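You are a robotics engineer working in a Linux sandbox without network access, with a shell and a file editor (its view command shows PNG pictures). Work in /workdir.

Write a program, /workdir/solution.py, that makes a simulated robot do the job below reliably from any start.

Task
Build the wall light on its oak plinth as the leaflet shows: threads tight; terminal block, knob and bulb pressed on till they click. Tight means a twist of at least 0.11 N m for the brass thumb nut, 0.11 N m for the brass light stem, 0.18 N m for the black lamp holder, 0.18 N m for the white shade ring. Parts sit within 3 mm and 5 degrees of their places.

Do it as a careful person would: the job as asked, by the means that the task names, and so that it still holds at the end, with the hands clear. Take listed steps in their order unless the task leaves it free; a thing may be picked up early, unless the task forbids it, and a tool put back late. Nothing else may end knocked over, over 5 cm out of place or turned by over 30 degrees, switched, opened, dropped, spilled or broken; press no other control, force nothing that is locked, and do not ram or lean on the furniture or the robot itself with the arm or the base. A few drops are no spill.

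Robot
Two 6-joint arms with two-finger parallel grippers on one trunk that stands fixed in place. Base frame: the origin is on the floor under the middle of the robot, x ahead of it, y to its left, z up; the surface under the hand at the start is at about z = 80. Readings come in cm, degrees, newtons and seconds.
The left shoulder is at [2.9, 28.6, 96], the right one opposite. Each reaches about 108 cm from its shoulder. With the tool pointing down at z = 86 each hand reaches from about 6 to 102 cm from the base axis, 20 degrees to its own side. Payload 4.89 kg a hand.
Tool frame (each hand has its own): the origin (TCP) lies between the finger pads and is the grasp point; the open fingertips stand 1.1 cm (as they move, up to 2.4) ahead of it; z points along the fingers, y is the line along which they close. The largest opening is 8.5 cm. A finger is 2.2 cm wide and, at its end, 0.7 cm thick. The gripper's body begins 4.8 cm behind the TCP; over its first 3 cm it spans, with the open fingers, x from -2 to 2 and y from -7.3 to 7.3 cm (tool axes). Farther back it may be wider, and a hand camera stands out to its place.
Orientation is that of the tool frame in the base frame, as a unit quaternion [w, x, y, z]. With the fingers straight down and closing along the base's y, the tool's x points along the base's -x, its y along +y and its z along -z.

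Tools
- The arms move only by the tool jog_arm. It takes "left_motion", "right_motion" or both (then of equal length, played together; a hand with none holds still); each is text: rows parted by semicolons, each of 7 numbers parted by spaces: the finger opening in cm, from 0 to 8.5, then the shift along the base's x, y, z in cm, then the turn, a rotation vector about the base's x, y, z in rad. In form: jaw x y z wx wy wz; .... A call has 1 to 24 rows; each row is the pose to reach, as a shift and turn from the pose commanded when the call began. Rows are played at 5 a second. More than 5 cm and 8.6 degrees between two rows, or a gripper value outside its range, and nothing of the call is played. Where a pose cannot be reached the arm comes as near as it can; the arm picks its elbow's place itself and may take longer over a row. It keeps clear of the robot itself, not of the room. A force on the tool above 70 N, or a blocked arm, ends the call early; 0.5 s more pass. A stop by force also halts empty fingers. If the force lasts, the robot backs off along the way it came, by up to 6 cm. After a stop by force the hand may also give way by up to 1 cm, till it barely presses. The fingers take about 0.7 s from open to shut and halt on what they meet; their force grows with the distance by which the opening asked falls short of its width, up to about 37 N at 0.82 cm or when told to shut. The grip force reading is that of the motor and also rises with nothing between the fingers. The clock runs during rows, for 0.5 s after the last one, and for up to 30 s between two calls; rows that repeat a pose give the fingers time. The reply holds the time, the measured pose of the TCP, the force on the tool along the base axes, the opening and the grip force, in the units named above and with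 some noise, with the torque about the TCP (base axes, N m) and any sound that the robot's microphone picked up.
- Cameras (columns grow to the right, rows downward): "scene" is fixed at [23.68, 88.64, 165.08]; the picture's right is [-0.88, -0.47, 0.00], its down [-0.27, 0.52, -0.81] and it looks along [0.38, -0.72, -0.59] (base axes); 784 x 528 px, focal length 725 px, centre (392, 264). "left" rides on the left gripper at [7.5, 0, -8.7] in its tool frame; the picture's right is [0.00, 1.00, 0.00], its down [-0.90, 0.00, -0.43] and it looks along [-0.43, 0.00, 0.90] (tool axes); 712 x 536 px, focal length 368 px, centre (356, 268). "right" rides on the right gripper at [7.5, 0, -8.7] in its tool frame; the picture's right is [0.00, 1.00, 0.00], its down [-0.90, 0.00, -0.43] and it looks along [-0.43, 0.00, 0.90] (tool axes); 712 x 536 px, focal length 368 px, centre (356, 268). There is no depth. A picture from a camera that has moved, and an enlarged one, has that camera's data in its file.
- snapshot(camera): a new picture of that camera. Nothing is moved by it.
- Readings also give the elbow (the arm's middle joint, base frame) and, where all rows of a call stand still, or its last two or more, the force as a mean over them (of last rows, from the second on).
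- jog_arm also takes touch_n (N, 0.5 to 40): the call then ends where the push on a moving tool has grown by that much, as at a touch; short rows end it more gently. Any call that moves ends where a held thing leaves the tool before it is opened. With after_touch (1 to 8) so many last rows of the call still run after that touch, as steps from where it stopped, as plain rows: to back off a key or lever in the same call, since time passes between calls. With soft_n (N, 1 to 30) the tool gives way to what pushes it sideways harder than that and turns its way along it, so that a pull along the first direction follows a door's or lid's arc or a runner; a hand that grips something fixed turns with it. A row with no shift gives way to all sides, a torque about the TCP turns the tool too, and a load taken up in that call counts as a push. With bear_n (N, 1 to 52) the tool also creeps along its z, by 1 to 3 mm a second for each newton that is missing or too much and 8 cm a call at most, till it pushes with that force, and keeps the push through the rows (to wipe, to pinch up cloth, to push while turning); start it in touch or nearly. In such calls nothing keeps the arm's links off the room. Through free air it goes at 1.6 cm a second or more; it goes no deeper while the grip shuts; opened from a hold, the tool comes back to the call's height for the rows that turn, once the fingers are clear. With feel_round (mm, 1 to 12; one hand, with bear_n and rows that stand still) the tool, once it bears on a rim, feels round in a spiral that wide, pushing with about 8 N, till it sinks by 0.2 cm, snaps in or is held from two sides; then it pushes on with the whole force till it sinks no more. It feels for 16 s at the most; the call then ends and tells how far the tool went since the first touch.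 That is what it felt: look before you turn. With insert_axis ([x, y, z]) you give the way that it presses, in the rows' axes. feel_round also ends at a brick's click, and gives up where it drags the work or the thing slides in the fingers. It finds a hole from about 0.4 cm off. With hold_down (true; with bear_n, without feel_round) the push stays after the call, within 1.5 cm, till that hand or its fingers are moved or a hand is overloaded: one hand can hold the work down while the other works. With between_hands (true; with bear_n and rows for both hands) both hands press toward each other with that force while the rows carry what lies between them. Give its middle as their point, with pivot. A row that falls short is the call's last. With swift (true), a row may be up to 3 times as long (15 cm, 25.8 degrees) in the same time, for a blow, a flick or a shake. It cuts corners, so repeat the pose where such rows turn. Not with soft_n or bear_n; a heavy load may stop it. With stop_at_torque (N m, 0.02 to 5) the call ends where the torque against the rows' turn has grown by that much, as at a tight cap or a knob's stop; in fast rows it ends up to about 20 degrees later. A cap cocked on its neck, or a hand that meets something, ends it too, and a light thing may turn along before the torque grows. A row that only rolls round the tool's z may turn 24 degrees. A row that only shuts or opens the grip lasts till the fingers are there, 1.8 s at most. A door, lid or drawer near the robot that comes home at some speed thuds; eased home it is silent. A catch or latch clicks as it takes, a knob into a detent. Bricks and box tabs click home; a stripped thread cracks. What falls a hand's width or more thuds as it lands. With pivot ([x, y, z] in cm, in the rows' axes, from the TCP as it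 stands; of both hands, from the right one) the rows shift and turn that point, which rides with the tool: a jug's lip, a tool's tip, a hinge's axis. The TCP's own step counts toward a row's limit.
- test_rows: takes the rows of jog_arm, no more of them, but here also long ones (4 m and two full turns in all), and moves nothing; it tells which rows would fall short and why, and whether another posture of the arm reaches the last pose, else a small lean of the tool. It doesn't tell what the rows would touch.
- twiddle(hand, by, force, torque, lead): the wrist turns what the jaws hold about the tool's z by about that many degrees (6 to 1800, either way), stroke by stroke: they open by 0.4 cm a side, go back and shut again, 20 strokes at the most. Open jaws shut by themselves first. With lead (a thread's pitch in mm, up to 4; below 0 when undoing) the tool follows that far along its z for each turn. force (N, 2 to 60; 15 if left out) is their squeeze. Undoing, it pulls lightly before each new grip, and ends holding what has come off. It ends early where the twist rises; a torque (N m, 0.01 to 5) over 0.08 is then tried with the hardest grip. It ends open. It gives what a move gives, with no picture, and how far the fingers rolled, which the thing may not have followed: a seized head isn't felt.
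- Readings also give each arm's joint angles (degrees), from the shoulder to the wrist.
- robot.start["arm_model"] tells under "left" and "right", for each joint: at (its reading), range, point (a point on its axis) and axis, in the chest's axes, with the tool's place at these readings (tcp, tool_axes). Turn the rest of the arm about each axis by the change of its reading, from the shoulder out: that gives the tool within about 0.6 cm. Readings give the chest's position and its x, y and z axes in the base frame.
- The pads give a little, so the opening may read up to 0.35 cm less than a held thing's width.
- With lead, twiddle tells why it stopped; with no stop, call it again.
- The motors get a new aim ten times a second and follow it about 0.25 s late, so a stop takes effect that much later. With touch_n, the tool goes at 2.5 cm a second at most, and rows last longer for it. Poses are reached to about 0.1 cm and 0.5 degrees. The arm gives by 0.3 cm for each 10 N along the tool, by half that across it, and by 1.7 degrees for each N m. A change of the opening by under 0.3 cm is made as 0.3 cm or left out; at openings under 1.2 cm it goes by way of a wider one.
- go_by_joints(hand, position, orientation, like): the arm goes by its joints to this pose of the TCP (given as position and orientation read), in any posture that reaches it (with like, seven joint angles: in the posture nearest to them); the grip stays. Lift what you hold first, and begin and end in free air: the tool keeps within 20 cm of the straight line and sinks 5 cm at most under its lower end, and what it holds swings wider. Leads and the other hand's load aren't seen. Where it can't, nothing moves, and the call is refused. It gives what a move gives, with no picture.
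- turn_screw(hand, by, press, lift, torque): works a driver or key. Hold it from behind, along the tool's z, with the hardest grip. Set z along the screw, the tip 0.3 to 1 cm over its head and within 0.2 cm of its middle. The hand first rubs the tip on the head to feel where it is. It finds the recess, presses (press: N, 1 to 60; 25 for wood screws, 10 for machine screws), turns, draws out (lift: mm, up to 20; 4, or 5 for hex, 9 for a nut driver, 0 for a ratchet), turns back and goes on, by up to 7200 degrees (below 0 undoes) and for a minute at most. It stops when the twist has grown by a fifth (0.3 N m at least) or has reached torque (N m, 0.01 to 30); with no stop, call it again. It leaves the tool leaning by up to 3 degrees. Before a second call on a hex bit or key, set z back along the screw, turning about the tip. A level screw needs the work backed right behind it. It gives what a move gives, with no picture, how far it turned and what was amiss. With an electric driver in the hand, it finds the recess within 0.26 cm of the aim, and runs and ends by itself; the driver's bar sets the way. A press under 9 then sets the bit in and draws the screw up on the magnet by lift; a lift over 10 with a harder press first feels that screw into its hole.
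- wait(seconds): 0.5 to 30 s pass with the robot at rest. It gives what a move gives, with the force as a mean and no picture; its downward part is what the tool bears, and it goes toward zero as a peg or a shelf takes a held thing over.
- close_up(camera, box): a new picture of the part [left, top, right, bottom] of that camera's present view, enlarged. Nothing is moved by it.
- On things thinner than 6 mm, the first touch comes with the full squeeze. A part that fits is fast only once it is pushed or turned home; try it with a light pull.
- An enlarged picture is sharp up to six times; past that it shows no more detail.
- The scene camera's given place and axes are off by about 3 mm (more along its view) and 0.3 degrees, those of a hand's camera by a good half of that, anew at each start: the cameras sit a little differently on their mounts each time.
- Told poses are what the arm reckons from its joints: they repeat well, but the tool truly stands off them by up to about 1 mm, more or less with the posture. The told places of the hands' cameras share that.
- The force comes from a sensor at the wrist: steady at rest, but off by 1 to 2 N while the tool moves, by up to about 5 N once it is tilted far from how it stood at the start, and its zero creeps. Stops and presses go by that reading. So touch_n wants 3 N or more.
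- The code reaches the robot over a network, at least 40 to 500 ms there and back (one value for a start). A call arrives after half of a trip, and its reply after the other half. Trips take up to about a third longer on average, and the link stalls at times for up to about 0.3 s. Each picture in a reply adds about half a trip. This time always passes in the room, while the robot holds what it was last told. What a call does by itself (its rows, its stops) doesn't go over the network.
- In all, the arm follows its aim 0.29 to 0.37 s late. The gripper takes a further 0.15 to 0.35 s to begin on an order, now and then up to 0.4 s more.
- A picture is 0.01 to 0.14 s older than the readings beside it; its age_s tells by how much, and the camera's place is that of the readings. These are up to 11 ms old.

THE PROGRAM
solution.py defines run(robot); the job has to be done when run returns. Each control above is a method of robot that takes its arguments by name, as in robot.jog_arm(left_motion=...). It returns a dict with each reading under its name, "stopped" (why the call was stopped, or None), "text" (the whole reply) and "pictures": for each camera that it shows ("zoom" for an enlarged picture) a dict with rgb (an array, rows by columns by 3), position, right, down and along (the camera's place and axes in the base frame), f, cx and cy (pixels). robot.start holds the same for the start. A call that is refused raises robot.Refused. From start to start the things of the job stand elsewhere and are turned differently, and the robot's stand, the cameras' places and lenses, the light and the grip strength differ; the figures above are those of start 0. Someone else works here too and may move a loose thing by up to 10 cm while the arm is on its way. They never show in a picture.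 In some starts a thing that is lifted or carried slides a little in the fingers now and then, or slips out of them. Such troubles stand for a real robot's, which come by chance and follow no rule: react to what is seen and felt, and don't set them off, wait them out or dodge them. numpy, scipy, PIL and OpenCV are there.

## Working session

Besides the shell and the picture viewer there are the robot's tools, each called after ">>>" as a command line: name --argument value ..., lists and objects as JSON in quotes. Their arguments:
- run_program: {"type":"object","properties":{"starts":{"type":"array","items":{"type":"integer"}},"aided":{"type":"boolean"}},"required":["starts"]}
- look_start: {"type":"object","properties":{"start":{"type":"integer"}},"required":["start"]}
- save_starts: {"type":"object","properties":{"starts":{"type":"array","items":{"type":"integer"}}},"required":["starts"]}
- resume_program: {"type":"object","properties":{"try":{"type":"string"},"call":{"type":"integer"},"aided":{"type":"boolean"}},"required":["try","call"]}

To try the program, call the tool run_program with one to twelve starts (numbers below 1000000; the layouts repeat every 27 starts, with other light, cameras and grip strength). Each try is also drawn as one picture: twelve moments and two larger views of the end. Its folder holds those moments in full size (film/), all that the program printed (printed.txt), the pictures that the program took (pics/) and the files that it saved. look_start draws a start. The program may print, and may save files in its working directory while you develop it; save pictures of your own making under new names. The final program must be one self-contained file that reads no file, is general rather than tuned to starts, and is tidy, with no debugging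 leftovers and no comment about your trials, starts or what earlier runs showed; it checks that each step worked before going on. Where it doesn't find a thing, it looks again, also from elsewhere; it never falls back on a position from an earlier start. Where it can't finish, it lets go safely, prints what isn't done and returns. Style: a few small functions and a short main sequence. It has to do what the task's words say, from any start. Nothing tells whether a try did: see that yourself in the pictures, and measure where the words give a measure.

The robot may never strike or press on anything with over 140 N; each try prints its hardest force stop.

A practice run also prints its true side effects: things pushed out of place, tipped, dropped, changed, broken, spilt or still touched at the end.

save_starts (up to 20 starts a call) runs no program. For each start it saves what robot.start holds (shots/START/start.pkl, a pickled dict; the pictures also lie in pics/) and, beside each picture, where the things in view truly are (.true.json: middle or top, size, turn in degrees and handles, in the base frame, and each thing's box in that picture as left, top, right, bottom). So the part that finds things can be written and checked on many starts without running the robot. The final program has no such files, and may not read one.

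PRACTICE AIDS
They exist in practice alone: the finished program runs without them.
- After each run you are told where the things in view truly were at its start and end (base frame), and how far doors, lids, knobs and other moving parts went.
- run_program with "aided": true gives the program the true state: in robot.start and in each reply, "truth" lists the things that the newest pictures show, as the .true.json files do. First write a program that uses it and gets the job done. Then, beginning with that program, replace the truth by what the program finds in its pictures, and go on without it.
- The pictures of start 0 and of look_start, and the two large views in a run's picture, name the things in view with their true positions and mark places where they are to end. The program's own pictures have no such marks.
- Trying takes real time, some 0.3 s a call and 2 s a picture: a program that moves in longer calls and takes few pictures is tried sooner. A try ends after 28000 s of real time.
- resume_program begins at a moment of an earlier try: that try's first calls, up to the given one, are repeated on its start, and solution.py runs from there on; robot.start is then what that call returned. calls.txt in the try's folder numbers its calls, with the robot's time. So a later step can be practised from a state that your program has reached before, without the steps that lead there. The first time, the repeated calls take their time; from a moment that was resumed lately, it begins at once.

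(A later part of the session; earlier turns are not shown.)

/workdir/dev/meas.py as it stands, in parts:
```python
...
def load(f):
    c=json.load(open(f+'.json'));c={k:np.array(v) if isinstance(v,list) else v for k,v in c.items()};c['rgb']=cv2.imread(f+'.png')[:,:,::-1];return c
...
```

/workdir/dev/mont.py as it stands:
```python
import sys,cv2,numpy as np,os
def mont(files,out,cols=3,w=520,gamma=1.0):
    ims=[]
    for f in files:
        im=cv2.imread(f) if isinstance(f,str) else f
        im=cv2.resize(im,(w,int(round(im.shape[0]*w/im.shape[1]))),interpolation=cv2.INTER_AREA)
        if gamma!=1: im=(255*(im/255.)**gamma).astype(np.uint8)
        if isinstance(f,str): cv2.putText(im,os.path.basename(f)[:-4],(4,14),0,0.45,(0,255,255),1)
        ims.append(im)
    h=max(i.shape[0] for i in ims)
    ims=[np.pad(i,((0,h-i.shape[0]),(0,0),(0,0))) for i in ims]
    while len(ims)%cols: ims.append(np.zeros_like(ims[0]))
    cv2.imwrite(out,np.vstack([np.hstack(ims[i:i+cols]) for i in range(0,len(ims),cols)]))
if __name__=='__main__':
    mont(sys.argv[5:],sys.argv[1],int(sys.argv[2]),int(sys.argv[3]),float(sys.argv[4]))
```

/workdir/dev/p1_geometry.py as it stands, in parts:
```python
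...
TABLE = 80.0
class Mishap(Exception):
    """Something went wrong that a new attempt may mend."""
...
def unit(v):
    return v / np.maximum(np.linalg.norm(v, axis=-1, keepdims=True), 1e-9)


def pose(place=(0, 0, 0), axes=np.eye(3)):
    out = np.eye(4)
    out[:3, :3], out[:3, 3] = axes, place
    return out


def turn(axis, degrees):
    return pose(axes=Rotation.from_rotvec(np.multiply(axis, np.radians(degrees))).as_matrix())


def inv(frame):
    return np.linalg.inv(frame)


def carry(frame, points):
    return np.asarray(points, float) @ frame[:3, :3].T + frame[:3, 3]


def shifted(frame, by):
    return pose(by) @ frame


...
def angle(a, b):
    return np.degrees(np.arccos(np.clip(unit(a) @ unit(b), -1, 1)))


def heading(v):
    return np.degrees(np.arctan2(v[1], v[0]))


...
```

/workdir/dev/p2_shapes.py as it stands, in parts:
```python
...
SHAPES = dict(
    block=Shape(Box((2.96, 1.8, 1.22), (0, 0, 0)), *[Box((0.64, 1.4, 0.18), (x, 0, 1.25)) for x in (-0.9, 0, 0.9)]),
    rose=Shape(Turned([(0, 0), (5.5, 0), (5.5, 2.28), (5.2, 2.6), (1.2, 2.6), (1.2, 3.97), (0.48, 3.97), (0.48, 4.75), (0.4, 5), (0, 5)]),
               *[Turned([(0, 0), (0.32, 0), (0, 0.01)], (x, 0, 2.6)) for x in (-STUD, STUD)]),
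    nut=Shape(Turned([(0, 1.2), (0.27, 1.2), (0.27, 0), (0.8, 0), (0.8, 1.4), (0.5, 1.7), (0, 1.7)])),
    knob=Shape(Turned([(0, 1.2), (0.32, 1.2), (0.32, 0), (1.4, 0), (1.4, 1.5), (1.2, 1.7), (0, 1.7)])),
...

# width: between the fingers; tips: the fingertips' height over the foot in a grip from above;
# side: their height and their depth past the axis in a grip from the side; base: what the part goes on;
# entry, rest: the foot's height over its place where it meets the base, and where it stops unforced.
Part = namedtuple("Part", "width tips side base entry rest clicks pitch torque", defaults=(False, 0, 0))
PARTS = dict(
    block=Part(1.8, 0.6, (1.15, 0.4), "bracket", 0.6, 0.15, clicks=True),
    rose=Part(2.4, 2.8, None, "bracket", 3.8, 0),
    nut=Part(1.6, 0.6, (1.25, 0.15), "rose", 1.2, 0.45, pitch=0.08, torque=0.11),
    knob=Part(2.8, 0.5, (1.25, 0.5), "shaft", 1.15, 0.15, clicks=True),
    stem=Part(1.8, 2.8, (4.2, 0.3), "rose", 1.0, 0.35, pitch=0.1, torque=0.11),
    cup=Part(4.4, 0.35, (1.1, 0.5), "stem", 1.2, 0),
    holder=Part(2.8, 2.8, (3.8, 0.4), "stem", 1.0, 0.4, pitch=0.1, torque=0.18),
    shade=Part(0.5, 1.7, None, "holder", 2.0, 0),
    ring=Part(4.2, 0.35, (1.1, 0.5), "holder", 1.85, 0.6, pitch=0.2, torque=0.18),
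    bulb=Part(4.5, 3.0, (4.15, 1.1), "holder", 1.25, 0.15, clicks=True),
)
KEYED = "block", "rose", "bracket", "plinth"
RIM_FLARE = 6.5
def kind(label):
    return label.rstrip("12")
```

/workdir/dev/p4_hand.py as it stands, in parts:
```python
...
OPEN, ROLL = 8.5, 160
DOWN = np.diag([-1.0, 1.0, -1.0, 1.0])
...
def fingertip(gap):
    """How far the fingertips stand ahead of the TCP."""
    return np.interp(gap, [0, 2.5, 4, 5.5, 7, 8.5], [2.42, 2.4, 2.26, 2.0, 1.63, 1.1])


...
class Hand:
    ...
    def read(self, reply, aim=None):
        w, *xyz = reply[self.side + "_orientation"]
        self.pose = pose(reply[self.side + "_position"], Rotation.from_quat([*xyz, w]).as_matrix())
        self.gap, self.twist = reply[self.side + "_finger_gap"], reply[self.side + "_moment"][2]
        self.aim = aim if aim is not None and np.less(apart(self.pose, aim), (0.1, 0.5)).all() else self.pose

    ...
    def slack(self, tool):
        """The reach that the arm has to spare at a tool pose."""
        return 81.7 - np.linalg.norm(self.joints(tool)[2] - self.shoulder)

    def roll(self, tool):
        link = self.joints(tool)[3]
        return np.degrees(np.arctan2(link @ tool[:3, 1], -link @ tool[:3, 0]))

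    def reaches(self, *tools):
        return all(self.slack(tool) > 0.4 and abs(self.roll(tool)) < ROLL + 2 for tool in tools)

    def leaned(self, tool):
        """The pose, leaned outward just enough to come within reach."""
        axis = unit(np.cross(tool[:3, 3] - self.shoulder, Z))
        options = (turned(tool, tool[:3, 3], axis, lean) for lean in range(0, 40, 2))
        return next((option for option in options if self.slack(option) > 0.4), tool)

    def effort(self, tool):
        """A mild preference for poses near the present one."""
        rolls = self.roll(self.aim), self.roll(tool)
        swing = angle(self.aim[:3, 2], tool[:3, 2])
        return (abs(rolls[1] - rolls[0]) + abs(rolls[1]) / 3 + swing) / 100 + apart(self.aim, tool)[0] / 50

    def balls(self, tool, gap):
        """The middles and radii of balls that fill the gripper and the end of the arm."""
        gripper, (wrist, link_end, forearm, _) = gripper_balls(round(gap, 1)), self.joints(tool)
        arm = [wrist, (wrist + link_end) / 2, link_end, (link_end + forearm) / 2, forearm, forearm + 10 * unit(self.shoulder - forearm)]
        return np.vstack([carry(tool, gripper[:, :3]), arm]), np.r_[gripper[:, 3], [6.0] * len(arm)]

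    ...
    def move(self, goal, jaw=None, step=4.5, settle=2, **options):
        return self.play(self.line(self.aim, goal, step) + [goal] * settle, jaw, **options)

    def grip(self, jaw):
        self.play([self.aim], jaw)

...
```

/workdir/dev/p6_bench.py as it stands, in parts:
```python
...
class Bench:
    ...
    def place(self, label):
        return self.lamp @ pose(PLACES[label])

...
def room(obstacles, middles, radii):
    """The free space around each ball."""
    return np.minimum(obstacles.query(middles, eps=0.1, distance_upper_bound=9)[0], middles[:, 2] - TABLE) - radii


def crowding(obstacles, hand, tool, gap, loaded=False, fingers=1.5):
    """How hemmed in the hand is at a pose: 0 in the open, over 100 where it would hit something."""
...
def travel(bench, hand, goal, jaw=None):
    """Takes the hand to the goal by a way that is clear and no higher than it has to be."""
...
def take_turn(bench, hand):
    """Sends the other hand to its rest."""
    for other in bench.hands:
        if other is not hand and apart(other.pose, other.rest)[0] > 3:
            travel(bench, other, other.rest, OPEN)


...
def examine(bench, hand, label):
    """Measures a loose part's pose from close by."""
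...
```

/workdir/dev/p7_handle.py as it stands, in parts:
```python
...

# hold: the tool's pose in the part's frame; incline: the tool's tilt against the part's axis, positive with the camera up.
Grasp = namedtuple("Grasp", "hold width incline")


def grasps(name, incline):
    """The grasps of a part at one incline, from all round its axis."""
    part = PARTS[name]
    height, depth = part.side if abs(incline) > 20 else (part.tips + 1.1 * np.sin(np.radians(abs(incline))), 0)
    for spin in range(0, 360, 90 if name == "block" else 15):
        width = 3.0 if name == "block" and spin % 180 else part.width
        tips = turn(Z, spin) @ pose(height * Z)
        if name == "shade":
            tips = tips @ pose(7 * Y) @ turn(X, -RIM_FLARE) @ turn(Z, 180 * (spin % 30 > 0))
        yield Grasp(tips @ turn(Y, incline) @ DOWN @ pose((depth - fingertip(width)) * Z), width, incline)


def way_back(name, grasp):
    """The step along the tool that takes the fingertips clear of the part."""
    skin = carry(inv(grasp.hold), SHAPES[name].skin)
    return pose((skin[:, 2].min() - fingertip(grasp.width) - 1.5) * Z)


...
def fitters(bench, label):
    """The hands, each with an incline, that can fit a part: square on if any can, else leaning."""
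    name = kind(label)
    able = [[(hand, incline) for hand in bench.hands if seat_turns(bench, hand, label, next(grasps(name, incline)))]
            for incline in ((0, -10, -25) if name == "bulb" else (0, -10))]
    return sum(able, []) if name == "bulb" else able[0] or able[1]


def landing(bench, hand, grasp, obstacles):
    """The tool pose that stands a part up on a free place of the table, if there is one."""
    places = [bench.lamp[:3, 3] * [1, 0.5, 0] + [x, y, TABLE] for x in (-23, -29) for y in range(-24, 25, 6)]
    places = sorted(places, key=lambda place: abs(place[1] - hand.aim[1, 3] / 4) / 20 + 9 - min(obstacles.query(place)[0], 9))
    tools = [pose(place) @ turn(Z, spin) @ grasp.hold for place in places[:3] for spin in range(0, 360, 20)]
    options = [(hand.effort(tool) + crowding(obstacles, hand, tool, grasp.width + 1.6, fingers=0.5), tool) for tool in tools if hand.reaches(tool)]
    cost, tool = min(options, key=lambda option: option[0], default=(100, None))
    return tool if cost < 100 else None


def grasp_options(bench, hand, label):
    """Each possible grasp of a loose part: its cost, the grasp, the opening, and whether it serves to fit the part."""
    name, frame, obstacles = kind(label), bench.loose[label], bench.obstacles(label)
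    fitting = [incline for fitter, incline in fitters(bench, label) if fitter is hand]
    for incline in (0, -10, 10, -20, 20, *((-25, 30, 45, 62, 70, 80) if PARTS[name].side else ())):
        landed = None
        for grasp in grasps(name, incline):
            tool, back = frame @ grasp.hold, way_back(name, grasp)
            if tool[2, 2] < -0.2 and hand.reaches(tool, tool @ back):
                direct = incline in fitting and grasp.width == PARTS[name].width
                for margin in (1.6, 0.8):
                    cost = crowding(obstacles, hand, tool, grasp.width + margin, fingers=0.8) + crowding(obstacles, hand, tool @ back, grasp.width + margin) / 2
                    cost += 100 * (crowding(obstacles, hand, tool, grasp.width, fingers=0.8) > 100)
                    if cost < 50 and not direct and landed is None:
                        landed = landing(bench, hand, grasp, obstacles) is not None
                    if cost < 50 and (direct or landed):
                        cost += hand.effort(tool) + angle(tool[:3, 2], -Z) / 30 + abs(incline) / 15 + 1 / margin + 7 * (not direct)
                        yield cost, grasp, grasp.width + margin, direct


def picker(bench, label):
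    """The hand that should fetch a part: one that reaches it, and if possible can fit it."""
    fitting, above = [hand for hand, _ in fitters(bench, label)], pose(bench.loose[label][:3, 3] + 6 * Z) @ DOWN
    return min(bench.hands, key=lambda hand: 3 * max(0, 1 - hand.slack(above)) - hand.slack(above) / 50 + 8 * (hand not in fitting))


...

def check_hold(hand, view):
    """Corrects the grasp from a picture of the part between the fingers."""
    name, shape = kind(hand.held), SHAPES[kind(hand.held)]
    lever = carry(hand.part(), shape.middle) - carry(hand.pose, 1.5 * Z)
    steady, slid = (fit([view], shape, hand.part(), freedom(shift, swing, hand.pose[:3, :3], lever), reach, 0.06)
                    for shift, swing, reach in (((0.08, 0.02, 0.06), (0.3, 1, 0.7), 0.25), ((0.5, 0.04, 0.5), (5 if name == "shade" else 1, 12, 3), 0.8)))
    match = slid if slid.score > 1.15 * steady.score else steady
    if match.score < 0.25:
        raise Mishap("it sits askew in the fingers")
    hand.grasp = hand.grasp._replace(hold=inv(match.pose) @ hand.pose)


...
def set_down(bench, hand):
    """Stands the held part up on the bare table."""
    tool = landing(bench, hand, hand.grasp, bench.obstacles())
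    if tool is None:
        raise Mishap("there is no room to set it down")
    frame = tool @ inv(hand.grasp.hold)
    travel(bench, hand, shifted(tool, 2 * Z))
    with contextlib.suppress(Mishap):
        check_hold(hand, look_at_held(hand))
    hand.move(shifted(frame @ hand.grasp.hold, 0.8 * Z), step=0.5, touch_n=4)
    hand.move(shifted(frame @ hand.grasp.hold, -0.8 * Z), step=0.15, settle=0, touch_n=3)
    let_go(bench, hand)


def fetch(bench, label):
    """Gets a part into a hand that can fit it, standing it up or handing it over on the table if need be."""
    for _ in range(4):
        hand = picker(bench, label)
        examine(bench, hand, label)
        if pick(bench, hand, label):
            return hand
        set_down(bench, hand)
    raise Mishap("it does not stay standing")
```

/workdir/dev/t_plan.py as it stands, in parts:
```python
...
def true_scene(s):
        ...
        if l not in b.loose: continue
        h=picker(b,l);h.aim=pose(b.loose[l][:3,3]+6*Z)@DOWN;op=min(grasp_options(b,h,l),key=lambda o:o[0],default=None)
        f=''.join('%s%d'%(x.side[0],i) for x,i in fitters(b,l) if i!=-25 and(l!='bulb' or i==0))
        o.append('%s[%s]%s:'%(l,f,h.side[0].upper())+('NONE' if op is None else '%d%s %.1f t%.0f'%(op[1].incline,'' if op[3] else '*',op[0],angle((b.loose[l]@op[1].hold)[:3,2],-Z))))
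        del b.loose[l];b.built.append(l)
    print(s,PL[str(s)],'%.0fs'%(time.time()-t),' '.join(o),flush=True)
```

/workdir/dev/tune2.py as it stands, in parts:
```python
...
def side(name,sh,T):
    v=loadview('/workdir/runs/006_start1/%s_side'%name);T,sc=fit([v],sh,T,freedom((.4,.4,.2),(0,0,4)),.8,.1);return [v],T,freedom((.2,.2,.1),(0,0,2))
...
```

```bash
cd /workdir/dev; python3 - <<'E'
s=open('p2_shapes.py').read()
a=s.index("# width: between");b=s.index("KEYED =")
s=s[:a]+'''# width: between the fingers; tips: the fingertips' height over the foot in a grip from above;
# sides: their possible heights in a grip from the side, and depth: how far they then reach past the axis;
# base: what the part goes on; entry, rest: the foot's height over its place where it meets the base, and where it stops unforced.
Part = namedtuple("Part", "width tips sides depth base entry rest clicks pitch torque", defaults=(False, 0, 0))
PARTS = dict(
    block=Part(1.8, 0.6, (1.15, 0.3), 0.4, "bracket", 0.6, 0.15, clicks=True),
    rose=Part(2.4, 2.8, (), 0, "bracket", 3.8, 0),
    nut=Part(1.6, 0.6, (1.25, 0.4), 0.2, "rose", 1.2, 0.45, pitch=0.08, torque=0.11),
    knob=Part(2.8, 0.5, (1.25, 0.4), 0.5, "shaft", 1.15, 0.15, clicks=True),
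    stem=Part(1.8, 2.8, (4.3, 3.1, 1.8), 0.3, "rose", 1.0, 0.35, pitch=0.1, torque=0.11),
    cup=Part(4.4, 0.35, (1.1, 0.3), 0.5, "stem", 1.2, 0),
    holder=Part(2.8, 2.8, (3.8, 0.9), 0.4, "stem", 1.0, 0.4, pitch=0.1, torque=0.18),
    shade=Part(0.5, 1.7, (), 0, "holder", 2.0, 0),
    ring=Part(4.2, 0.35, (1.1, 0.1), 0.5, "holder", 1.85, 0.6, pitch=0.2, torque=0.18),
    bulb=Part(4.5, 3.0, (4.15,), 1.1, "holder", 1.25, 0.15, clicks=True),
)
'''+s[b:]
open('p2_shapes.py','w').write(s)

s=open('p7_handle.py').read()
a=s.index("# hold: the tool");b=s.index("def way_back")
s=s[:a]+'''# hold: the tool's pose in the part's frame; incline: the tool's tilt against the part's axis, positive with the camera up.
Grasp = namedtuple("Grasp", "hold width incline")
SQUARE, SIDEWAYS = (0, -10, 10, -20, 20), (-25, 30, 45, 62, 70, 80, 100, 115, 135, -45, -65, -90, -115, -135)


def grasps(name, incline):
    """The grasps of a part at one incline, from all round its axis."""
    part = PARTS[name]
    places = [(part.tips + 1.1 * np.sin(np.radians(abs(incline))), 0)]
    if incline in SIDEWAYS:
        places = itertools.product(part.sides, (part.depth, part.depth - 0.3))
    for (height, depth), spin in itertools.product(places, range(0, 360, 90 if name == "block" else 15)):
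        width = 3.0 if name == "block" and spin % 180 else part.width
        tips = turn(Z, spin) @ pose(height * Z)
        if name == "shade":
            tips = tips @ pose(7 * Y) @ turn(X, -RIM_FLARE) @ turn(Z, 180 * (spin % 30 > 0))
        yield Grasp(tips @ turn(Y, incline) @ DOWN @ pose((depth - fingertip(width)) * Z), width, incline)


'''+s[b:]
a=s.index("def landing");b=s.index("def check_hold")
s=s[:a]+'''def free_places(bench, hand, obstacles):
    """The three most open places on the bare table in front of the board."""
    places = [bench.lamp[:3, 3] * [1, 0.5, 0] + [x, y, TABLE] for x in (-23, -29) for y in range(-24, 25, 6)]
    return sorted(places, key=lambda place: abs(place[1] - hand.aim[1, 3] / 4) / 20 - min(obstacles.query(place)[0], 9))[:3]


def landing(bench, hand, name, grasp, obstacles):
    """The tool pose that stands a part up on a free place, or failing that lays it there with its top toward the robot."""
    closing, shape = grasp.hold[:3, 1], SHAPES[name]
    up = unit(np.cross(closing, Z))
    up = up * -np.sign(up @ grasp.hold[:3, 2])
    lying = pose(axes=[-Z, np.cross(Z, up), up]) @ pose(-shape.middle)
    for attitude, spins in [(pose(), range(0, 360, 20))] + [(lying, range(-45, 46, 15))] * (grasp.incline in SIDEWAYS):
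        attitude = shifted(attitude, -carry(attitude, shape.skin)[:, 2].min() * Z)
        tools = [pose(place) @ turn(Z, spin) @ attitude @ grasp.hold for place in free_places(bench, hand, obstacles) for spin in spins]
        for tool in sorted(filter(hand.reaches, tools), key=hand.effort)[::3]:
            if crowding(obstacles, hand, tool, grasp.width + 1.6, fingers=0.5) < 6:
                return tool
    return None


def best_grasp(bench, label):
    """The best way to take a loose part: the hand, the grasp, the opening, and whether it serves to fit the part."""
    name, frame, obstacles, fitting = kind(label), bench.loose[label], bench.obstacles(label), fitters(bench, label)
    options, best, choice = [], 60, None
    for incline in SQUARE + SIDEWAYS:
        for grasp, hand in itertools.product(grasps(name, incline), bench.hands):
            tool = frame @ grasp.hold
            if tool[2, 2] < -0.2 and hand.reaches(tool):
                direct = (hand, incline) in fitting and grasp.width == PARTS[name].width
                cost = hand.effort(tool) + angle(tool[:3, 2], -Z) / 30 + min(abs(incline), 70) / 15 + 7 * (not direct)
                options.append((cost + 5 * (incline in SIDEWAYS) * shallowness(name, grasp), hand, grasp, direct))
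    for cost, hand, grasp, direct in sorted(options, key=lambda option: option[0]):
        tool, back = frame @ grasp.hold, way_back(name, grasp)
        if cost < best and hand.reaches(tool @ back) and crowding(obstacles, hand, tool, grasp.width) < 100:
            cost, opening = min((cost + 1 / margin + crowding(obstacles, hand, tool, grasp.width + margin, fingers=0.8)
                                 + crowding(obstacles, hand, tool @ back, grasp.width + margin) / 2, grasp.width + margin) for margin in (1.6, 0.8))
            if cost < best and not direct:
                down = landing(bench, hand, name, grasp, obstacles)
                cost += 100 if down is None else angle((down @ inv(grasp.hold))[:3, 2], Z) / 9
            if cost < best:
                best, choice = cost, (hand, grasp, opening, direct)
    if choice is None:
        raise Mishap("there is no room to grip it")
    return choice


def shallowness(name, grasp):
    tips = carry(grasp.hold, fingertip(grasp.width) * Z)
    return PARTS[name].depth - (tips[:2] @ grasp.hold[:2, 2]) / np.linalg.norm(grasp.hold[:2, 2]) ** 2


def picker(bench, label):
    """The hand that will likely fetch a part: one that reaches it, and if possible can fit it."""
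    fitting, above = [hand for hand, _ in fitters(bench, label)], pose(bench.loose[label][:3, 3] + 6 * Z) @ DOWN
    return min(bench.hands, key=lambda hand: 3 * max(0, 1 - hand.slack(above)) - hand.slack(above) / 50 + 8 * (hand not in fitting))


def pick(bench, label):
    """Takes up a loose part; returns the hand, and whether the part can be fitted as it is held."""
    hand, grasp, opening, direct = best_grasp(bench, label)
    tool, back = bench.loose[label] @ grasp.hold, way_back(kind(label), grasp)
    take_turn(bench, hand)
    travel(bench, hand, tool @ back, opening)
    if hand.move(tool, step=0.5, settle=1, touch_n=6):
        hand.grip(0)
        if abs(hand.gap + 0.1 - grasp.width) < 0.3:
            hand.held, hand.grasp = label, grasp
            del bench.loose[label]
            hand.move(hand.leaned(shifted(tool @ back, Z)), step=1.5)
            return hand, direct
        hand.grip(opening)
    hand.move(tool @ back, step=2)
    raise Mishap("the fingers did not find it")


'''+s[b:]
s=s.replace('''    """Stands the held part up on the bare table."""
    tool = landing(bench, hand, hand.grasp, bench.obstacles())''','''    """Puts the held part on the bare table."""
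    tool = landing(bench, hand, kind(hand.held), hand.grasp, bench.obstacles())''')
s=s.replace('''    for _ in range(4):
        hand = picker(bench, label)
        examine(bench, hand, label)
        if pick(bench, hand, label):
            return hand''','''    for _ in range(5):
        examine(bench, picker(bench, label), label)
        hand, direct = pick(bench, label)
        if direct:
            return hand''')
# simpler: the grasp itself says whether it is shallow
s=s.replace('Grasp = namedtuple("Grasp", "hold width incline")','Grasp = namedtuple("Grasp", "hold width incline shallow")')
s=s.replace("""width, incline)


def way_back""","""width, incline, incline in SIDEWAYS and depth < part.depth)


def way_back""")
a=s.index("def shallowness");b=s.index("def picker");s=s[:a]+s[b:]
s=s.replace("""7 * (not direct)
                options.append((cost + 5 * (incline in SIDEWAYS) * shallowness(name, grasp), hand, grasp, direct))""","""7 * (not direct)
                options.append((cost + 2 * grasp.shallow, hand, grasp, direct))""")
open('p7_handle.py','w').write(s)
s=open('p4_hand.py').read()
s=s.replace("abs(self.roll(tool)) < ROLL + 2","abs(self.roll(tool)) < ROLL + 6")
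open('p4_hand.py','w').write(s)
s=open('t_plan.py').read()
a=s.index("        h=picker");b=s.index("        del b.loose")
s=s[:a]+'''        h=picker(b,l)
        for x in b.hands: x.aim=x.rest
        h.aim=pose(b.loose[l][:3,3]+6*Z)@DOWN
        try:
            h,g,op,d=best_grasp(b,l);m=''
            if not d: m='*' if angle((landing(b,h,kind(l),g,b.obstacles(l))@inv(g.hold))[:3,2],Z)<5 else '**'
            if g.incline or m: o.append('%s:%s%d%s%s t%.0f h%.1f m%.1f'%(l,h.side[0],g.incline,m,'s'*g.shallow,angle((b.loose[l]@g.hold)[:3,2],-Z),carry(g.hold,fingertip(g.width)*Z)[2],op-g.width))
        except Mishap: o.append(l+':NONE')
'''+s[b:]
open('t_plan.py','w').write(s)
E
export OMP_NUM_THREADS=1; (python3 t_plan.py $(seq 0 13) > /tmp/a.txt 2>&1 &  python3 t_plan.py $(seq 14 26) > /tmp/b.txt 2>&1; wait); cat /tmp/a.txt /tmp/b.txt
```

```text
0 [81.0, -10.0] 3s rose:l-10* t10 h3.0 m1.6 stem:l80*s t18 h4.3 m0.8 bulb:r-10 t57 h3.2 m1.6
1 [81.0, -5.0] 3s stem:l80* t10 h3.0 m1.6
2 [81.0, 0.0] 3s block:l-20* t12 h1.0 m1.6 nut2:l-20* t20 h1.0 m1.6 stem:NONE ring:r0* t0 h0.4 m1.6 bulb:r-10 t57 h3.2 m1.6
3 [86.0, 5.0] 3s stem:l80* t10 h4.2 m1.6 ring:l-10 t10 h0.5 m1.6 bulb:l-10 t10 h3.2 m1.6
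4 [81.0, -10.0] 3s rose:l0* t0 h2.8 m1.6 stem:r80* t10 h3.0 m1.6
5 [81.0, 5.0] 3s stem:l80* t5 h3.0 m1.6 ring:r20* t4 h0.7 m1.6 bulb:r-10 t57 h3.2 m1.6
6 [86.0, 5.0] 3s block:l-20* t7 h1.0 m1.6 stem:l80* t20 h3.0 m1.6 ring:r-10* t6 h0.5 m1.6 bulb:r-25 t42 h3.2 m1.6
7 [76.0, -10.0] 4s nut1:l-20* t20 h1.0 m1.6 stem:l80* t10 h3.0 m1.6
8 [86.0, -10.0] 3s rose:l-10* t10 h3.0 m1.6 nut1:l0* t0 h0.6 m1.6 stem:r80* t10 h3.0 m1.6 cup:l0* t14 h0.4 m1.6 ring:r-10 t10 h0.5 m1.6 bulb:r-25s t57 h3.4 m1.6
9 [86.0, 10.0] 3s stem:l-90** t5 h1.8 m0.8 ring:r0* t0 h0.4 m1.6 bulb:r-25 t42 h3.2 m1.6
10 [81.0, 0.0] 3s stem:l-65* t25 h4.2 m1.6 bulb:r-10 t57 h3.2 m1.6
11 [81.0, 10.0] 3s stem:l70* t20 h1.7 m1.6 bulb:r-25 t42 h3.2 m1.6
12 [81.0, -10.0] 3s block:l70* t20 h1.0 m1.6 rose:l0* t0 h2.8 m1.6 stem:r80* t10 h3.0 m1.6 bulb:r-25 t42 h3.2 m1.6
13 [81.0, 5.0] 3s block:l-20* t14 h1.0 m1.6 stem:l80* t10 h3.0 m1.6 bulb:r-10 t10 h3.2 m1.6
14 [86.0, -5.0] 3s rose:l0* t0 h2.8 m1.6 nut1:l-10 t10 h0.8 m1.6 nut2:l0* t0 h0.6 m1.6 stem:l70* t41 h1.7 m1.6 cup:l-10 t10 h0.5 m1.6 holder:r30* t46 h3.5 m1.6 ring:r-10 t10 h0.5 m1.6 bulb:r-10 t10 h3.2 m1.6
15 [81.0, 10.0] 3s nut2:l70* t20 h1.2 m1.6 stem:l80* t10 h4.2 m1.6 bulb:r-25 t42 h3.2 m1.6
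16 [76.0, 0.0] 4s stem:l80* t10 h3.0 m1.6
17 [86.0, 5.0] 3s stem:l70* t20 h1.7 m1.6 cup:l-20* t1 h0.7 m1.6 ring:r-10* t11 h0.5 m1.6 bulb:r-25 t42 h3.2 m1.6
18 [86.0, 0.0] 3s nut2:l-10 t10 h0.8 m1.6 stem:l80* t10 h4.2 m1.6 cup:l-10 t10 h0.5 m1.6 holder:l-10 t10 h3.0 m1.6 ring:r-10 t10 h0.5 m1.6 bulb:l-10 t57 h3.2 m1.6
19 [86, -5] 3s block:l70* t20 h1.0 m1.6 rose:l0* t0 h2.8 m1.6 nut1:l-10 t10 h0.8 m1.6 stem:l80* t10 h3.0 m1.6 cup:l-10 t7 h0.5 m1.6 holder:r-10 t10 h3.0 m1.6 ring:r-10 t10 h0.5 m1.6 bulb:r-25 t42 h3.2 m1.6
20 [81.0, -5.0] 3s block:l20* t3 h1.0 m1.6 nut2:l70* t20 h1.2 m1.6 stem:l-65* t25 h4.2 m1.6
21 [76.0, 5.0] 3s block:l-10* t10 h0.8 m1.6 stem:l62* t28 h4.2 m1.6 bulb:r-10 t57 h3.2 m1.6
22 [86.0, 5.0] 3s stem:l80* t10 h4.2 m1.6 holder:l-45* t29 h3.5 m1.6 ring:l-10 t11 h0.5 m1.6 bulb:l-10 t10 h3.2 m1.6
23 [81.0, 0.0] 3s block:l-20* t14 h1.0 m1.6 stem:l80* t10 h3.0 m1.6 ring:r0* t0 h0.4 m1.6 bulb:r-25 t42 h3.2 m1.6
24 [81.0, 0.0] 3s block:l20* t7 h1.0 m1.6 stem:l80* t10 h3.0 m1.6 ring:r0* t0 h0.4 m1.6 bulb:r-25 t42 h3.2 m1.6
25 [86.0, 5.0] 3s nut1:l-20* t20 h1.0 m1.6 stem:l80* t10 h4.2 m1.6 ring:l-10 t10 h0.5 m1.6 bulb:l-10 t10 h3.2 m1.6
26 [81.0, 0.0] 3s stem:l80* t10 h3.0 m1.6 ring:r0* t0 h0.4 m1.6 bulb:r-10 t10 h3.2 m1.6
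```

```bash
cd /workdir/dev; sed -i 's/-45, -65, -90/-45, -72, -90/' p7_handle.py; ls ../shots/2/pics; python3 - <<'E'
import json,glob
for f in sorted(glob.glob('/workdir/shots/2/pics/*scene*.true.json')):
    for t in json.load(open(f))['things']: print({k:v for k,v in t.items() if k!='box'})
E
python3 mont.py /tmp/m.png 2 780 0.8 ../shots/2/pics/000_scene.png /tmp/h110.png
```

```text
000_left.json
000_left.png
000_left.true.json
000_right.json
000_right.png
000_right.true.json
000_scene.json
000_scene.png
000_scene.true.json
{'name': 'brass cover rose', 'centre': [89.6, 21.2, 83.4], 'size': [11.0, 11.0, 5.0], 'yaw': 84.0, 'tilt': 0, 'foot_top_z': [80.9, 85.9]}
{'name': 'brass gallery cup', 'centre': [78.0, 34.2, 80.6], 'size': [4.4, 4.4, 1.3], 'yaw': -127.0, 'tilt': 0, 'foot_top_z': [80.0, 81.3]}
{'name': 'green enamel shade', 'centre': [88.8, -21.7, 82.4], 'size': [14.4, 14.0, 3.0], 'yaw': 100.0, 'tilt': 0, 'foot_top_z': [80.9, 83.9]}
{'name': 'lever terminal block', 'centre': [66.5, 5.2, 81.4], 'size': [3.0, 1.8, 1.4], 'yaw': 6.0, 'tilt': 32, 'foot_top_z': [80.0, 82.9]}
{'name': 'brass thumb nut', 'centre': [69.9, 9.9, 81.7], 'size': [1.6, 1.6, 1.7], 'yaw': 97.0, 'tilt': 0, 'foot_top_z': [80.9, 82.6]}
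{'name': 'brass thumb nut', 'centre': [66.1, 26.5, 80.8], 'size': [1.6, 1.6, 1.7], 'yaw': 7.0, 'tilt': 0, 'foot_top_z': [80.0, 81.7]}
{'name': 'black dimmer knob', 'centre': [59.4, -6.6, 80.8], 'size': [2.8, 2.8, 1.7], 'yaw': 70.0, 'tilt': 0, 'foot_top_z': [80.0, 81.7]}
{'name': 'brass light stem', 'centre': [90.9, 40.3, 80.9], 'size': [1.8, 1.8, 6.7], 'yaw': -117.0, 'tilt': 90, 'foot_top_z': [79.7, 82.1]}
{'name': 'black lamp holder', 'centre': [70.2, -10.6, 83.1], 'size': [4.0, 3.9, 4.5], 'yaw': 31.0, 'tilt': 0, 'foot_top_z': [80.9, 85.4]}
{'name': 'white shade ring', 'centre': [67.3, -25.8, 81.5], 'size': [4.2, 4.2, 1.2], 'yaw': -66.0, 'tilt': 0, 'foot_top_z': [80.9, 82.1]}
{'name': 'opal globe bulb', 'centre': [60.4, -21.2, 81.9], 'size': [4.5, 4.5, 6.4], 'yaw': -127.0, 'tilt': 67, 'foot_top_z': [77.7, 86.0]}
{'name': 'oak moulding', 'centre': [72.0, -44.0, 84.0], 'size': [12.0, 7.0, 8.0], 'yaw': -90.0, 'tilt': 0, 'foot_top_z': [80.0, 88.0]}
{'name': 'green block battery', 'centre': [79.0, -38.0, 80.8], 'size': [4.6, 2.6, 1.7], 'yaw': -90.0, 'tilt': 0, 'foot_top_z': [80.0, 81.7]}
{'name': 'smoke detector test button', 'centre': [84.8, -43.0, 83.4], 'handles': [[84.8, -43.0, 83.9]], 'moves': 'slides', 'axis': [0.0, 0.0, -1.0], 'now': -0.0, 'shut_open': [0.0, 0.4]}
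{'name': 'drill driver chuck', 'centre': [88.7, 41.0, 100.7], 'moves': 'turns', 'axis': [1.0, 0.0, 0.0], 'pivot': [93.0, 41.0, 100.7], 'now': -0.0, 'shut_open': [0.0, 360.0]}
{'name': 'oak light plinth', 'centre': [81.0, 0.0, 83.9], 'size': [18.0, 13.0, 6.0], 'yaw': -90.0, 'tilt': 0, 'foot_top_z': [80.9, 86.9]}
```

View /tmp/m.png

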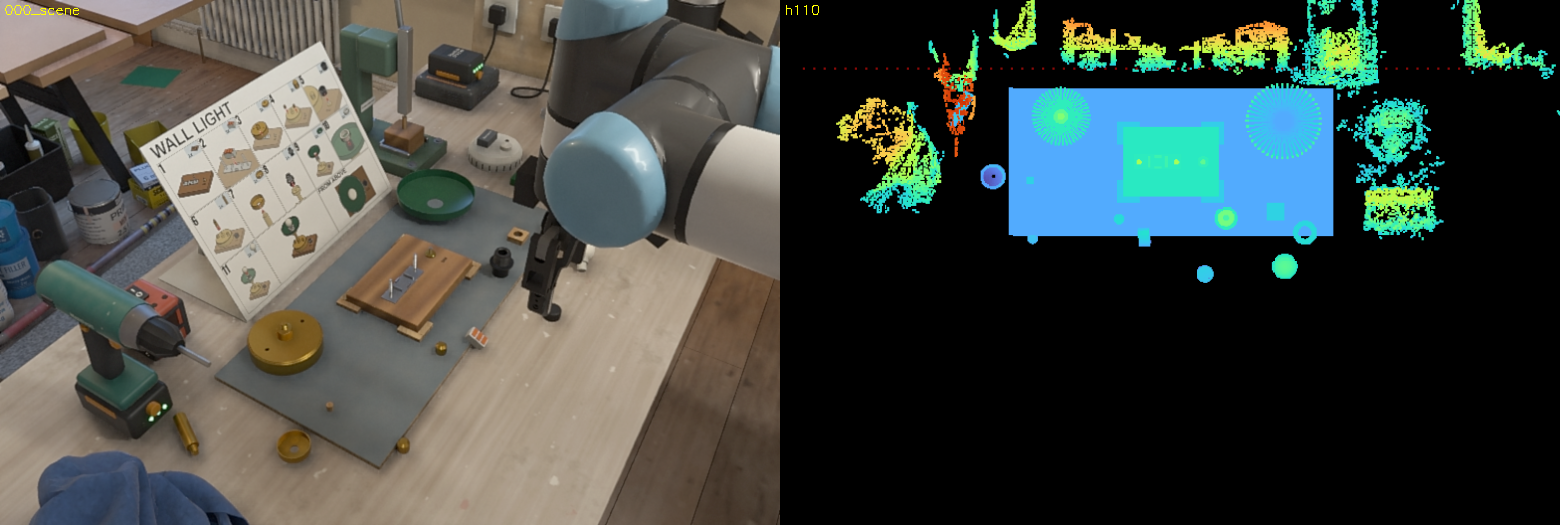

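```bash
cd /workdir/dev; python3 - <<'E'
s=open('p7_handle.py').read()
s=s.replace("70, 80, 100,","70, 80, 90, 100,")
s=s.replace("""        if name == "shade":
            tips = tips @ pose(7 * Y) @ turn(X, -RIM_FLARE) @ turn(Z, 180 * (spin % 30 > 0))
""","""        if name == "shade":
            tips = tips @ pose(7 * Y) @ turn(X, -RIM_FLARE) @ turn(Z, 180 * (spin % 30 > 0))
        if name == "stem" and abs(incline) == 90 and height == part.sides[1]:
            tips, width = turn(Z, spin) @ pose(SHAPES[name].middle) @ turn(X, 90), SHAPES[name].high[2]
""")
s=s.replace("""    closing, shape = grasp.hold[:3, 1], SHAPES[name]
    up = unit(np.cross(closing, Z))
    up = up * -np.sign(up @ grasp.hold[:3, 2])
""","""    up, shape = unit(grasp.hold[:3, 2] * [-1, -1, 0]), SHAPES[name]
""")
open('p7_handle.py','w').write(s)
E
export OMP_NUM_THREADS=1; python3 t_plan.py 2 9 10 20; python3 - <<'E'
import sys; sys.path.insert(0,'/workdir/dev')
from t_plan import *
b=true_scene(2);l='stem'
for k in STEPS[:5]: del b.loose[k];b.built.append(k)
f=b.loose[l];ob=b.obstacles(l);h=b.hands[0]
for inc in (90,-90):
  for g in grasps(l,inc):
    t=f@g.hold
    if g.width>5 and t[2,2]<-.2:
        m,r=h.balls(t,g.width+.8);fr=room(ob,m,r);i=fr.argmin()
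        m2,r2=h.balls(t@way_back(l,g),g.width+.8);fr2=room(ob,m2,r2);j=fr2.argmin()
        print(inc,g.shallow,'tilt %.0f dir %.0f slack %.1f roll %.0f'%(angle(t[:3,2],-Z),heading(-t[:3,2]),h.slack(t),h.roll(t)),fr[i].round(2),m[i].round(1),r[i],fr2[j].round(2),m2[j].round(1),r2[j])
E
```

```text
2 [81.0, 0.0] 3s block:l-20* t12 h1.0 m1.6 nut2:l-20* t20 h1.0 m1.6 stem:l90** t30 h3.4 m1.6 ring:r0* t0 h0.4 m1.6 bulb:r-10 t57 h3.2 m1.6
9 [86.0, 10.0] 4s stem:l-90** t5 h3.4 m1.6 ring:r0* t0 h0.4 m1.6 bulb:r-25 t42 h3.2 m1.6
10 [81.0, 0.0] 6s stem:l80* t18 h3.0 m1.6 bulb:r-10 t57 h3.2 m1.6
20 [81.0, -5.0] 5s block:l20* t3 h1.0 m1.6 nut2:l70* t20 h1.2 m1.6 stem:r80* t10 h4.2 m1.6
90 False tilt 0 dir -90 slack 7.1 roll -55 -4.97 [ 90.9  40.3 103.3] 5.2 -3.94 [ 90.9  40.3 102. ] 4.4
90 False tilt 15 dir 63 slack 3.8 roll -51 -2.93 [ 93.5  45.5 102.5] 5.2 -2.82 [ 93.4  45.2 101.3] 4.4
90 False tilt 30 dir 63 slack 0.1 roll -44 -3.45 [ 96.7  51.7 103.1] 6.0 -4.21 [ 97.3  52.9 105.4] 6.0
90 False tilt 45 dir 63 slack -3.8 roll -36 -5.07 [99.1 56.4 99. ] 6.0 -4.6 [100.   58.1 100.9] 6.0
90 False tilt 60 dir 63 slack -7.9 roll -26 -4.82 [98.  59.  97.6] 6.0 -4.95 [99.1 61.1 99. ] 6.0
90 False tilt 75 dir 63 slack -12.2 roll -14 -4.96 [98.9 61.2 96.9] 6.0 -4.51 [97.7 69.7 97.6] 6.0
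90 False tilt 75 dir -117 slack 9.9 roll -37 -6.21 [73.4 19.1 79.8] 6.0 -5.87 [74.2 30.3 80.8] 6.0
90 False tilt 60 dir -117 slack 13.1 roll -53 -2.56 [84.6 28.  80.8] 2.8 -1.56 [83.6 25.9 82.1] 2.8
90 False tilt 45 dir -117 slack 13.4 roll -58 0.09 [87.2 41.3 80.1] 0.0 1.99 [86.4 39.6 82. ] 0.0
90 False tilt 30 dir -117 slack 12.2 roll -59 0.31 [93.8 37.8 80.3] 0.0 0.87 [87.8 34.2 92.7] 3.9
90 False tilt 15 dir -117 slack 10.0 roll -58 -2.65 [89.2 37.  94.8] 3.9 -2.66 [89.3 37.2 94. ] 3.9
90 True tilt 0 dir -90 slack 7.1 roll -55 -4.81 [ 90.9  40.3 103.6] 5.2 -3.94 [ 90.9  40.3 102. ] 4.4
90 True tilt 15 dir 63 slack 3.7 roll -50 -2.86 [93.1 44.6 99. ] 4.4 -2.82 [ 93.4  45.2 101.3] 4.4
90 True tilt 30 dir 63 slack -0.0 roll -44 -3.62 [ 96.8  51.8 103.3] 6.0 -4.21 [ 97.3  52.9 105.4] 6.0
90 True tilt 45 dir 63 slack -4.0 roll -36 -5.06 [99.2 56.6 99.2] 6.0 -4.6 [100.   58.1 100.9] 6.0
90 True tilt 60 dir 63 slack -8.1 roll -26 -4.85 [98.1 59.3 97.7] 6.0 -4.95 [99.1 61.1 99. ] 6.0
90 True tilt 75 dir 63 slack -12.4 roll -14 -4.73 [99.  61.4 97. ] 6.0 -4.51 [97.7 69.7 97.6] 6.0
90 True tilt 75 dir -117 slack 10.1 roll -37 -6.1 [73.2 18.9 79.9] 6.0 -5.87 [74.2 30.3 80.8] 6.0
90 True tilt 60 dir -117 slack 13.2 roll -53 -2.63 [84.5 27.8 80.9] 2.8 -1.56 [83.6 25.9 82.1] 2.8
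90 True tilt 45 dir -117 slack 13.5 roll -58 0.3 [87.1 41.2 80.3] 0.0 1.99 [86.4 39.6 82. ] 0.0
90 True tilt 30 dir -117 slack 12.2 roll -59 0.57 [93.8 37.6 80.6] 0.0 0.87 [87.8 34.2 92.7] 3.9
90 True tilt 15 dir -117 slack 10.0 roll -58 -2.51 [89.2 36.9 95.1] 3.9 -2.66 [89.3 37.2 94. ] 3.9
-90 False tilt 75 dir -117 slack 9.9 roll -37 -6.21 [73.4 19.1 79.8] 6.0 -5.87 [74.2 30.3 80.8] 6.0
-90 False tilt 60 dir -117 slack 13.1 roll -53 -2.56 [84.6 28.  80.8] 2.8 -1.56 [83.6 25.9 82.1] 2.8
-90 False tilt 45 dir -117 slack 13.4 roll -58 0.09 [87.2 41.3 80.1] 0.0 1.99 [86.4 39.6 82. ] 0.0
-90 False tilt 30 dir -117 slack 12.2 roll -59 0.31 [93.8 37.8 80.3] 0.0 0.87 [87.8 34.2 92.7] 3.9
-90 False tilt 15 dir -117 slack 10.0 roll -58 -2.65 [89.2 37.  94.8] 3.9 -2.66 [89.3 37.2 94. ] 3.9
-90 False tilt 0 dir -56 slack 7.1 roll -55 -4.97 [ 90.9  40.3 103.3] 5.2 -3.94 [ 90.9  40.3 102. ] 4.4
-90 False tilt 15 dir 63 slack 3.8 roll -51 -2.93 [ 93.5  45.5 102.5] 5.2 -2.82 [ 93.4  45.2 101.3] 4.4
-90 False tilt 30 dir 63 slack 0.1 roll -44 -3.45 [ 96.7  51.7 103.1] 6.0 -4.21 [ 97.3  52.9 105.4] 6.0
-90 False tilt 45 dir 63 slack -3.8 roll -36 -5.07 [99.1 56.4 99. ] 6.0 -4.6 [100.   58.1 100.9] 6.0
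-90 False tilt 60 dir 63 slack -7.9 roll -26 -4.82 [98.  59.  97.6] 6.0 -4.95 [99.1 61.1 99. ] 6.0
-90 False tilt 75 dir 63 slack -12.2 roll -14 -4.96 [98.9 61.2 96.9] 6.0 -4.51 [97.7 69.7 97.6] 6.0
-90 True tilt 75 dir -117 slack 10.1 roll -37 -6.1 [73.2 18.9 79.9] 6.0 -5.87 [74.2 30.3 80.8] 6.0
-90 True tilt 60 dir -117 slack 13.2 roll -53 -2.63 [84.5 27.8 80.9] 2.8 -1.56 [83.6 25.9 82.1] 2.8
-90 True tilt 45 dir -117 slack 13.5 roll -58 0.3 [87.1 41.2 80.3] 0.0 1.99 [86.4 39.6 82. ] 0.0
-90 True tilt 30 dir -117 slack 12.2 roll -59 0.57 [93.8 37.6 80.6] 0.0 0.87 [87.8 34.2 92.7] 3.9
-90 True tilt 15 dir -117 slack 10.0 roll -58 -2.51 [89.2 36.9 95.1] 3.9 -2.66 [89.3 37.2 94. ] 3.9
-90 True tilt 0 dir -56 slack 7.1 roll -55 -4.81 [ 90.9  40.3 103.6] 5.2 -3.94 [ 90.9  40.3 102. ] 4.4
-90 True tilt 15 dir 63 slack 3.7 roll -50 -2.86 [93.1 44.6 99. ] 4.4 -2.82 [ 93.4  45.2 101.3] 4.4
-90 True tilt 30 dir 63 slack -0.0 roll -44 -3.62 [ 96.8  51.8 103.3] 6.0 -4.21 [ 97.3  52.9 105.4] 6.0
-90 True tilt 45 dir 63 slack -4.0 roll -36 -5.06 [99.2 56.6 99.2] 6.0 -4.6 [100.   58.1 100.9] 6.0
-90 True tilt 60 dir 63 slack -8.1 roll -26 -4.85 [98.1 59.3 97.7] 6.0 -4.95 [99.1 61.1 99. ] 6.0
-90 True tilt 75 dir 63 slack -12.4 roll -14 -4.73 [99.  61.4 97. ] 6.0 -4.51 [97.7 69.7 97.6] 6.0
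```

```bash
cd /workdir; df -h . | tail -1; ls runs/013_start110 runs/013_start110/pics | head -40; head -20 runs/013_start110/calls.txt | cut -c1-150; du -sh runs
```

```text
/dev/vda        252G  2.4G   79G   3% /
runs/013_start110:
calls.txt
film
film.png
log.pkl
mount1.pkl
pics
printed.txt
solution.py
survey.pkl

runs/013_start110/pics:
000_left.json
000_left.png
000_right.json
000_right.png
000_scene.json
000_scene.png
001_zoom.json
001_zoom.png
002_zoom.json
002_zoom.png
007_left.json
007_left.png
009_left.json
009_left.png
012_left.json
012_left.png
014_left.json
014_left.png
017_left.json
017_left.png
019_left.json
019_left.png
023_right.json
023_right.png
026_right.json
026_right.png
028_right.json
028_right.png
1 0.2 s close_up
2 0.6 s close_up
3 2.7 s jog_arm
4 4.8 s jog_arm
5 9.7 s jog_arm
6 10.0 s snapshot
7 11.9 s jog_arm
8 12.2 s snapshot
9 15.0 s jog_arm
10 15.3 s snapshot
11 17.1 s jog_arm
12 17.4 s snapshot
13 20.5 s jog_arm
14 20.8 s snapshot
15 22.6 s jog_arm
16 22.9 s snapshot
17 27.7 s jog_arm
18 32.6 s jog_arm
19 32.9 s snapshot
20 34.8 s jog_arm
889M	runs
```

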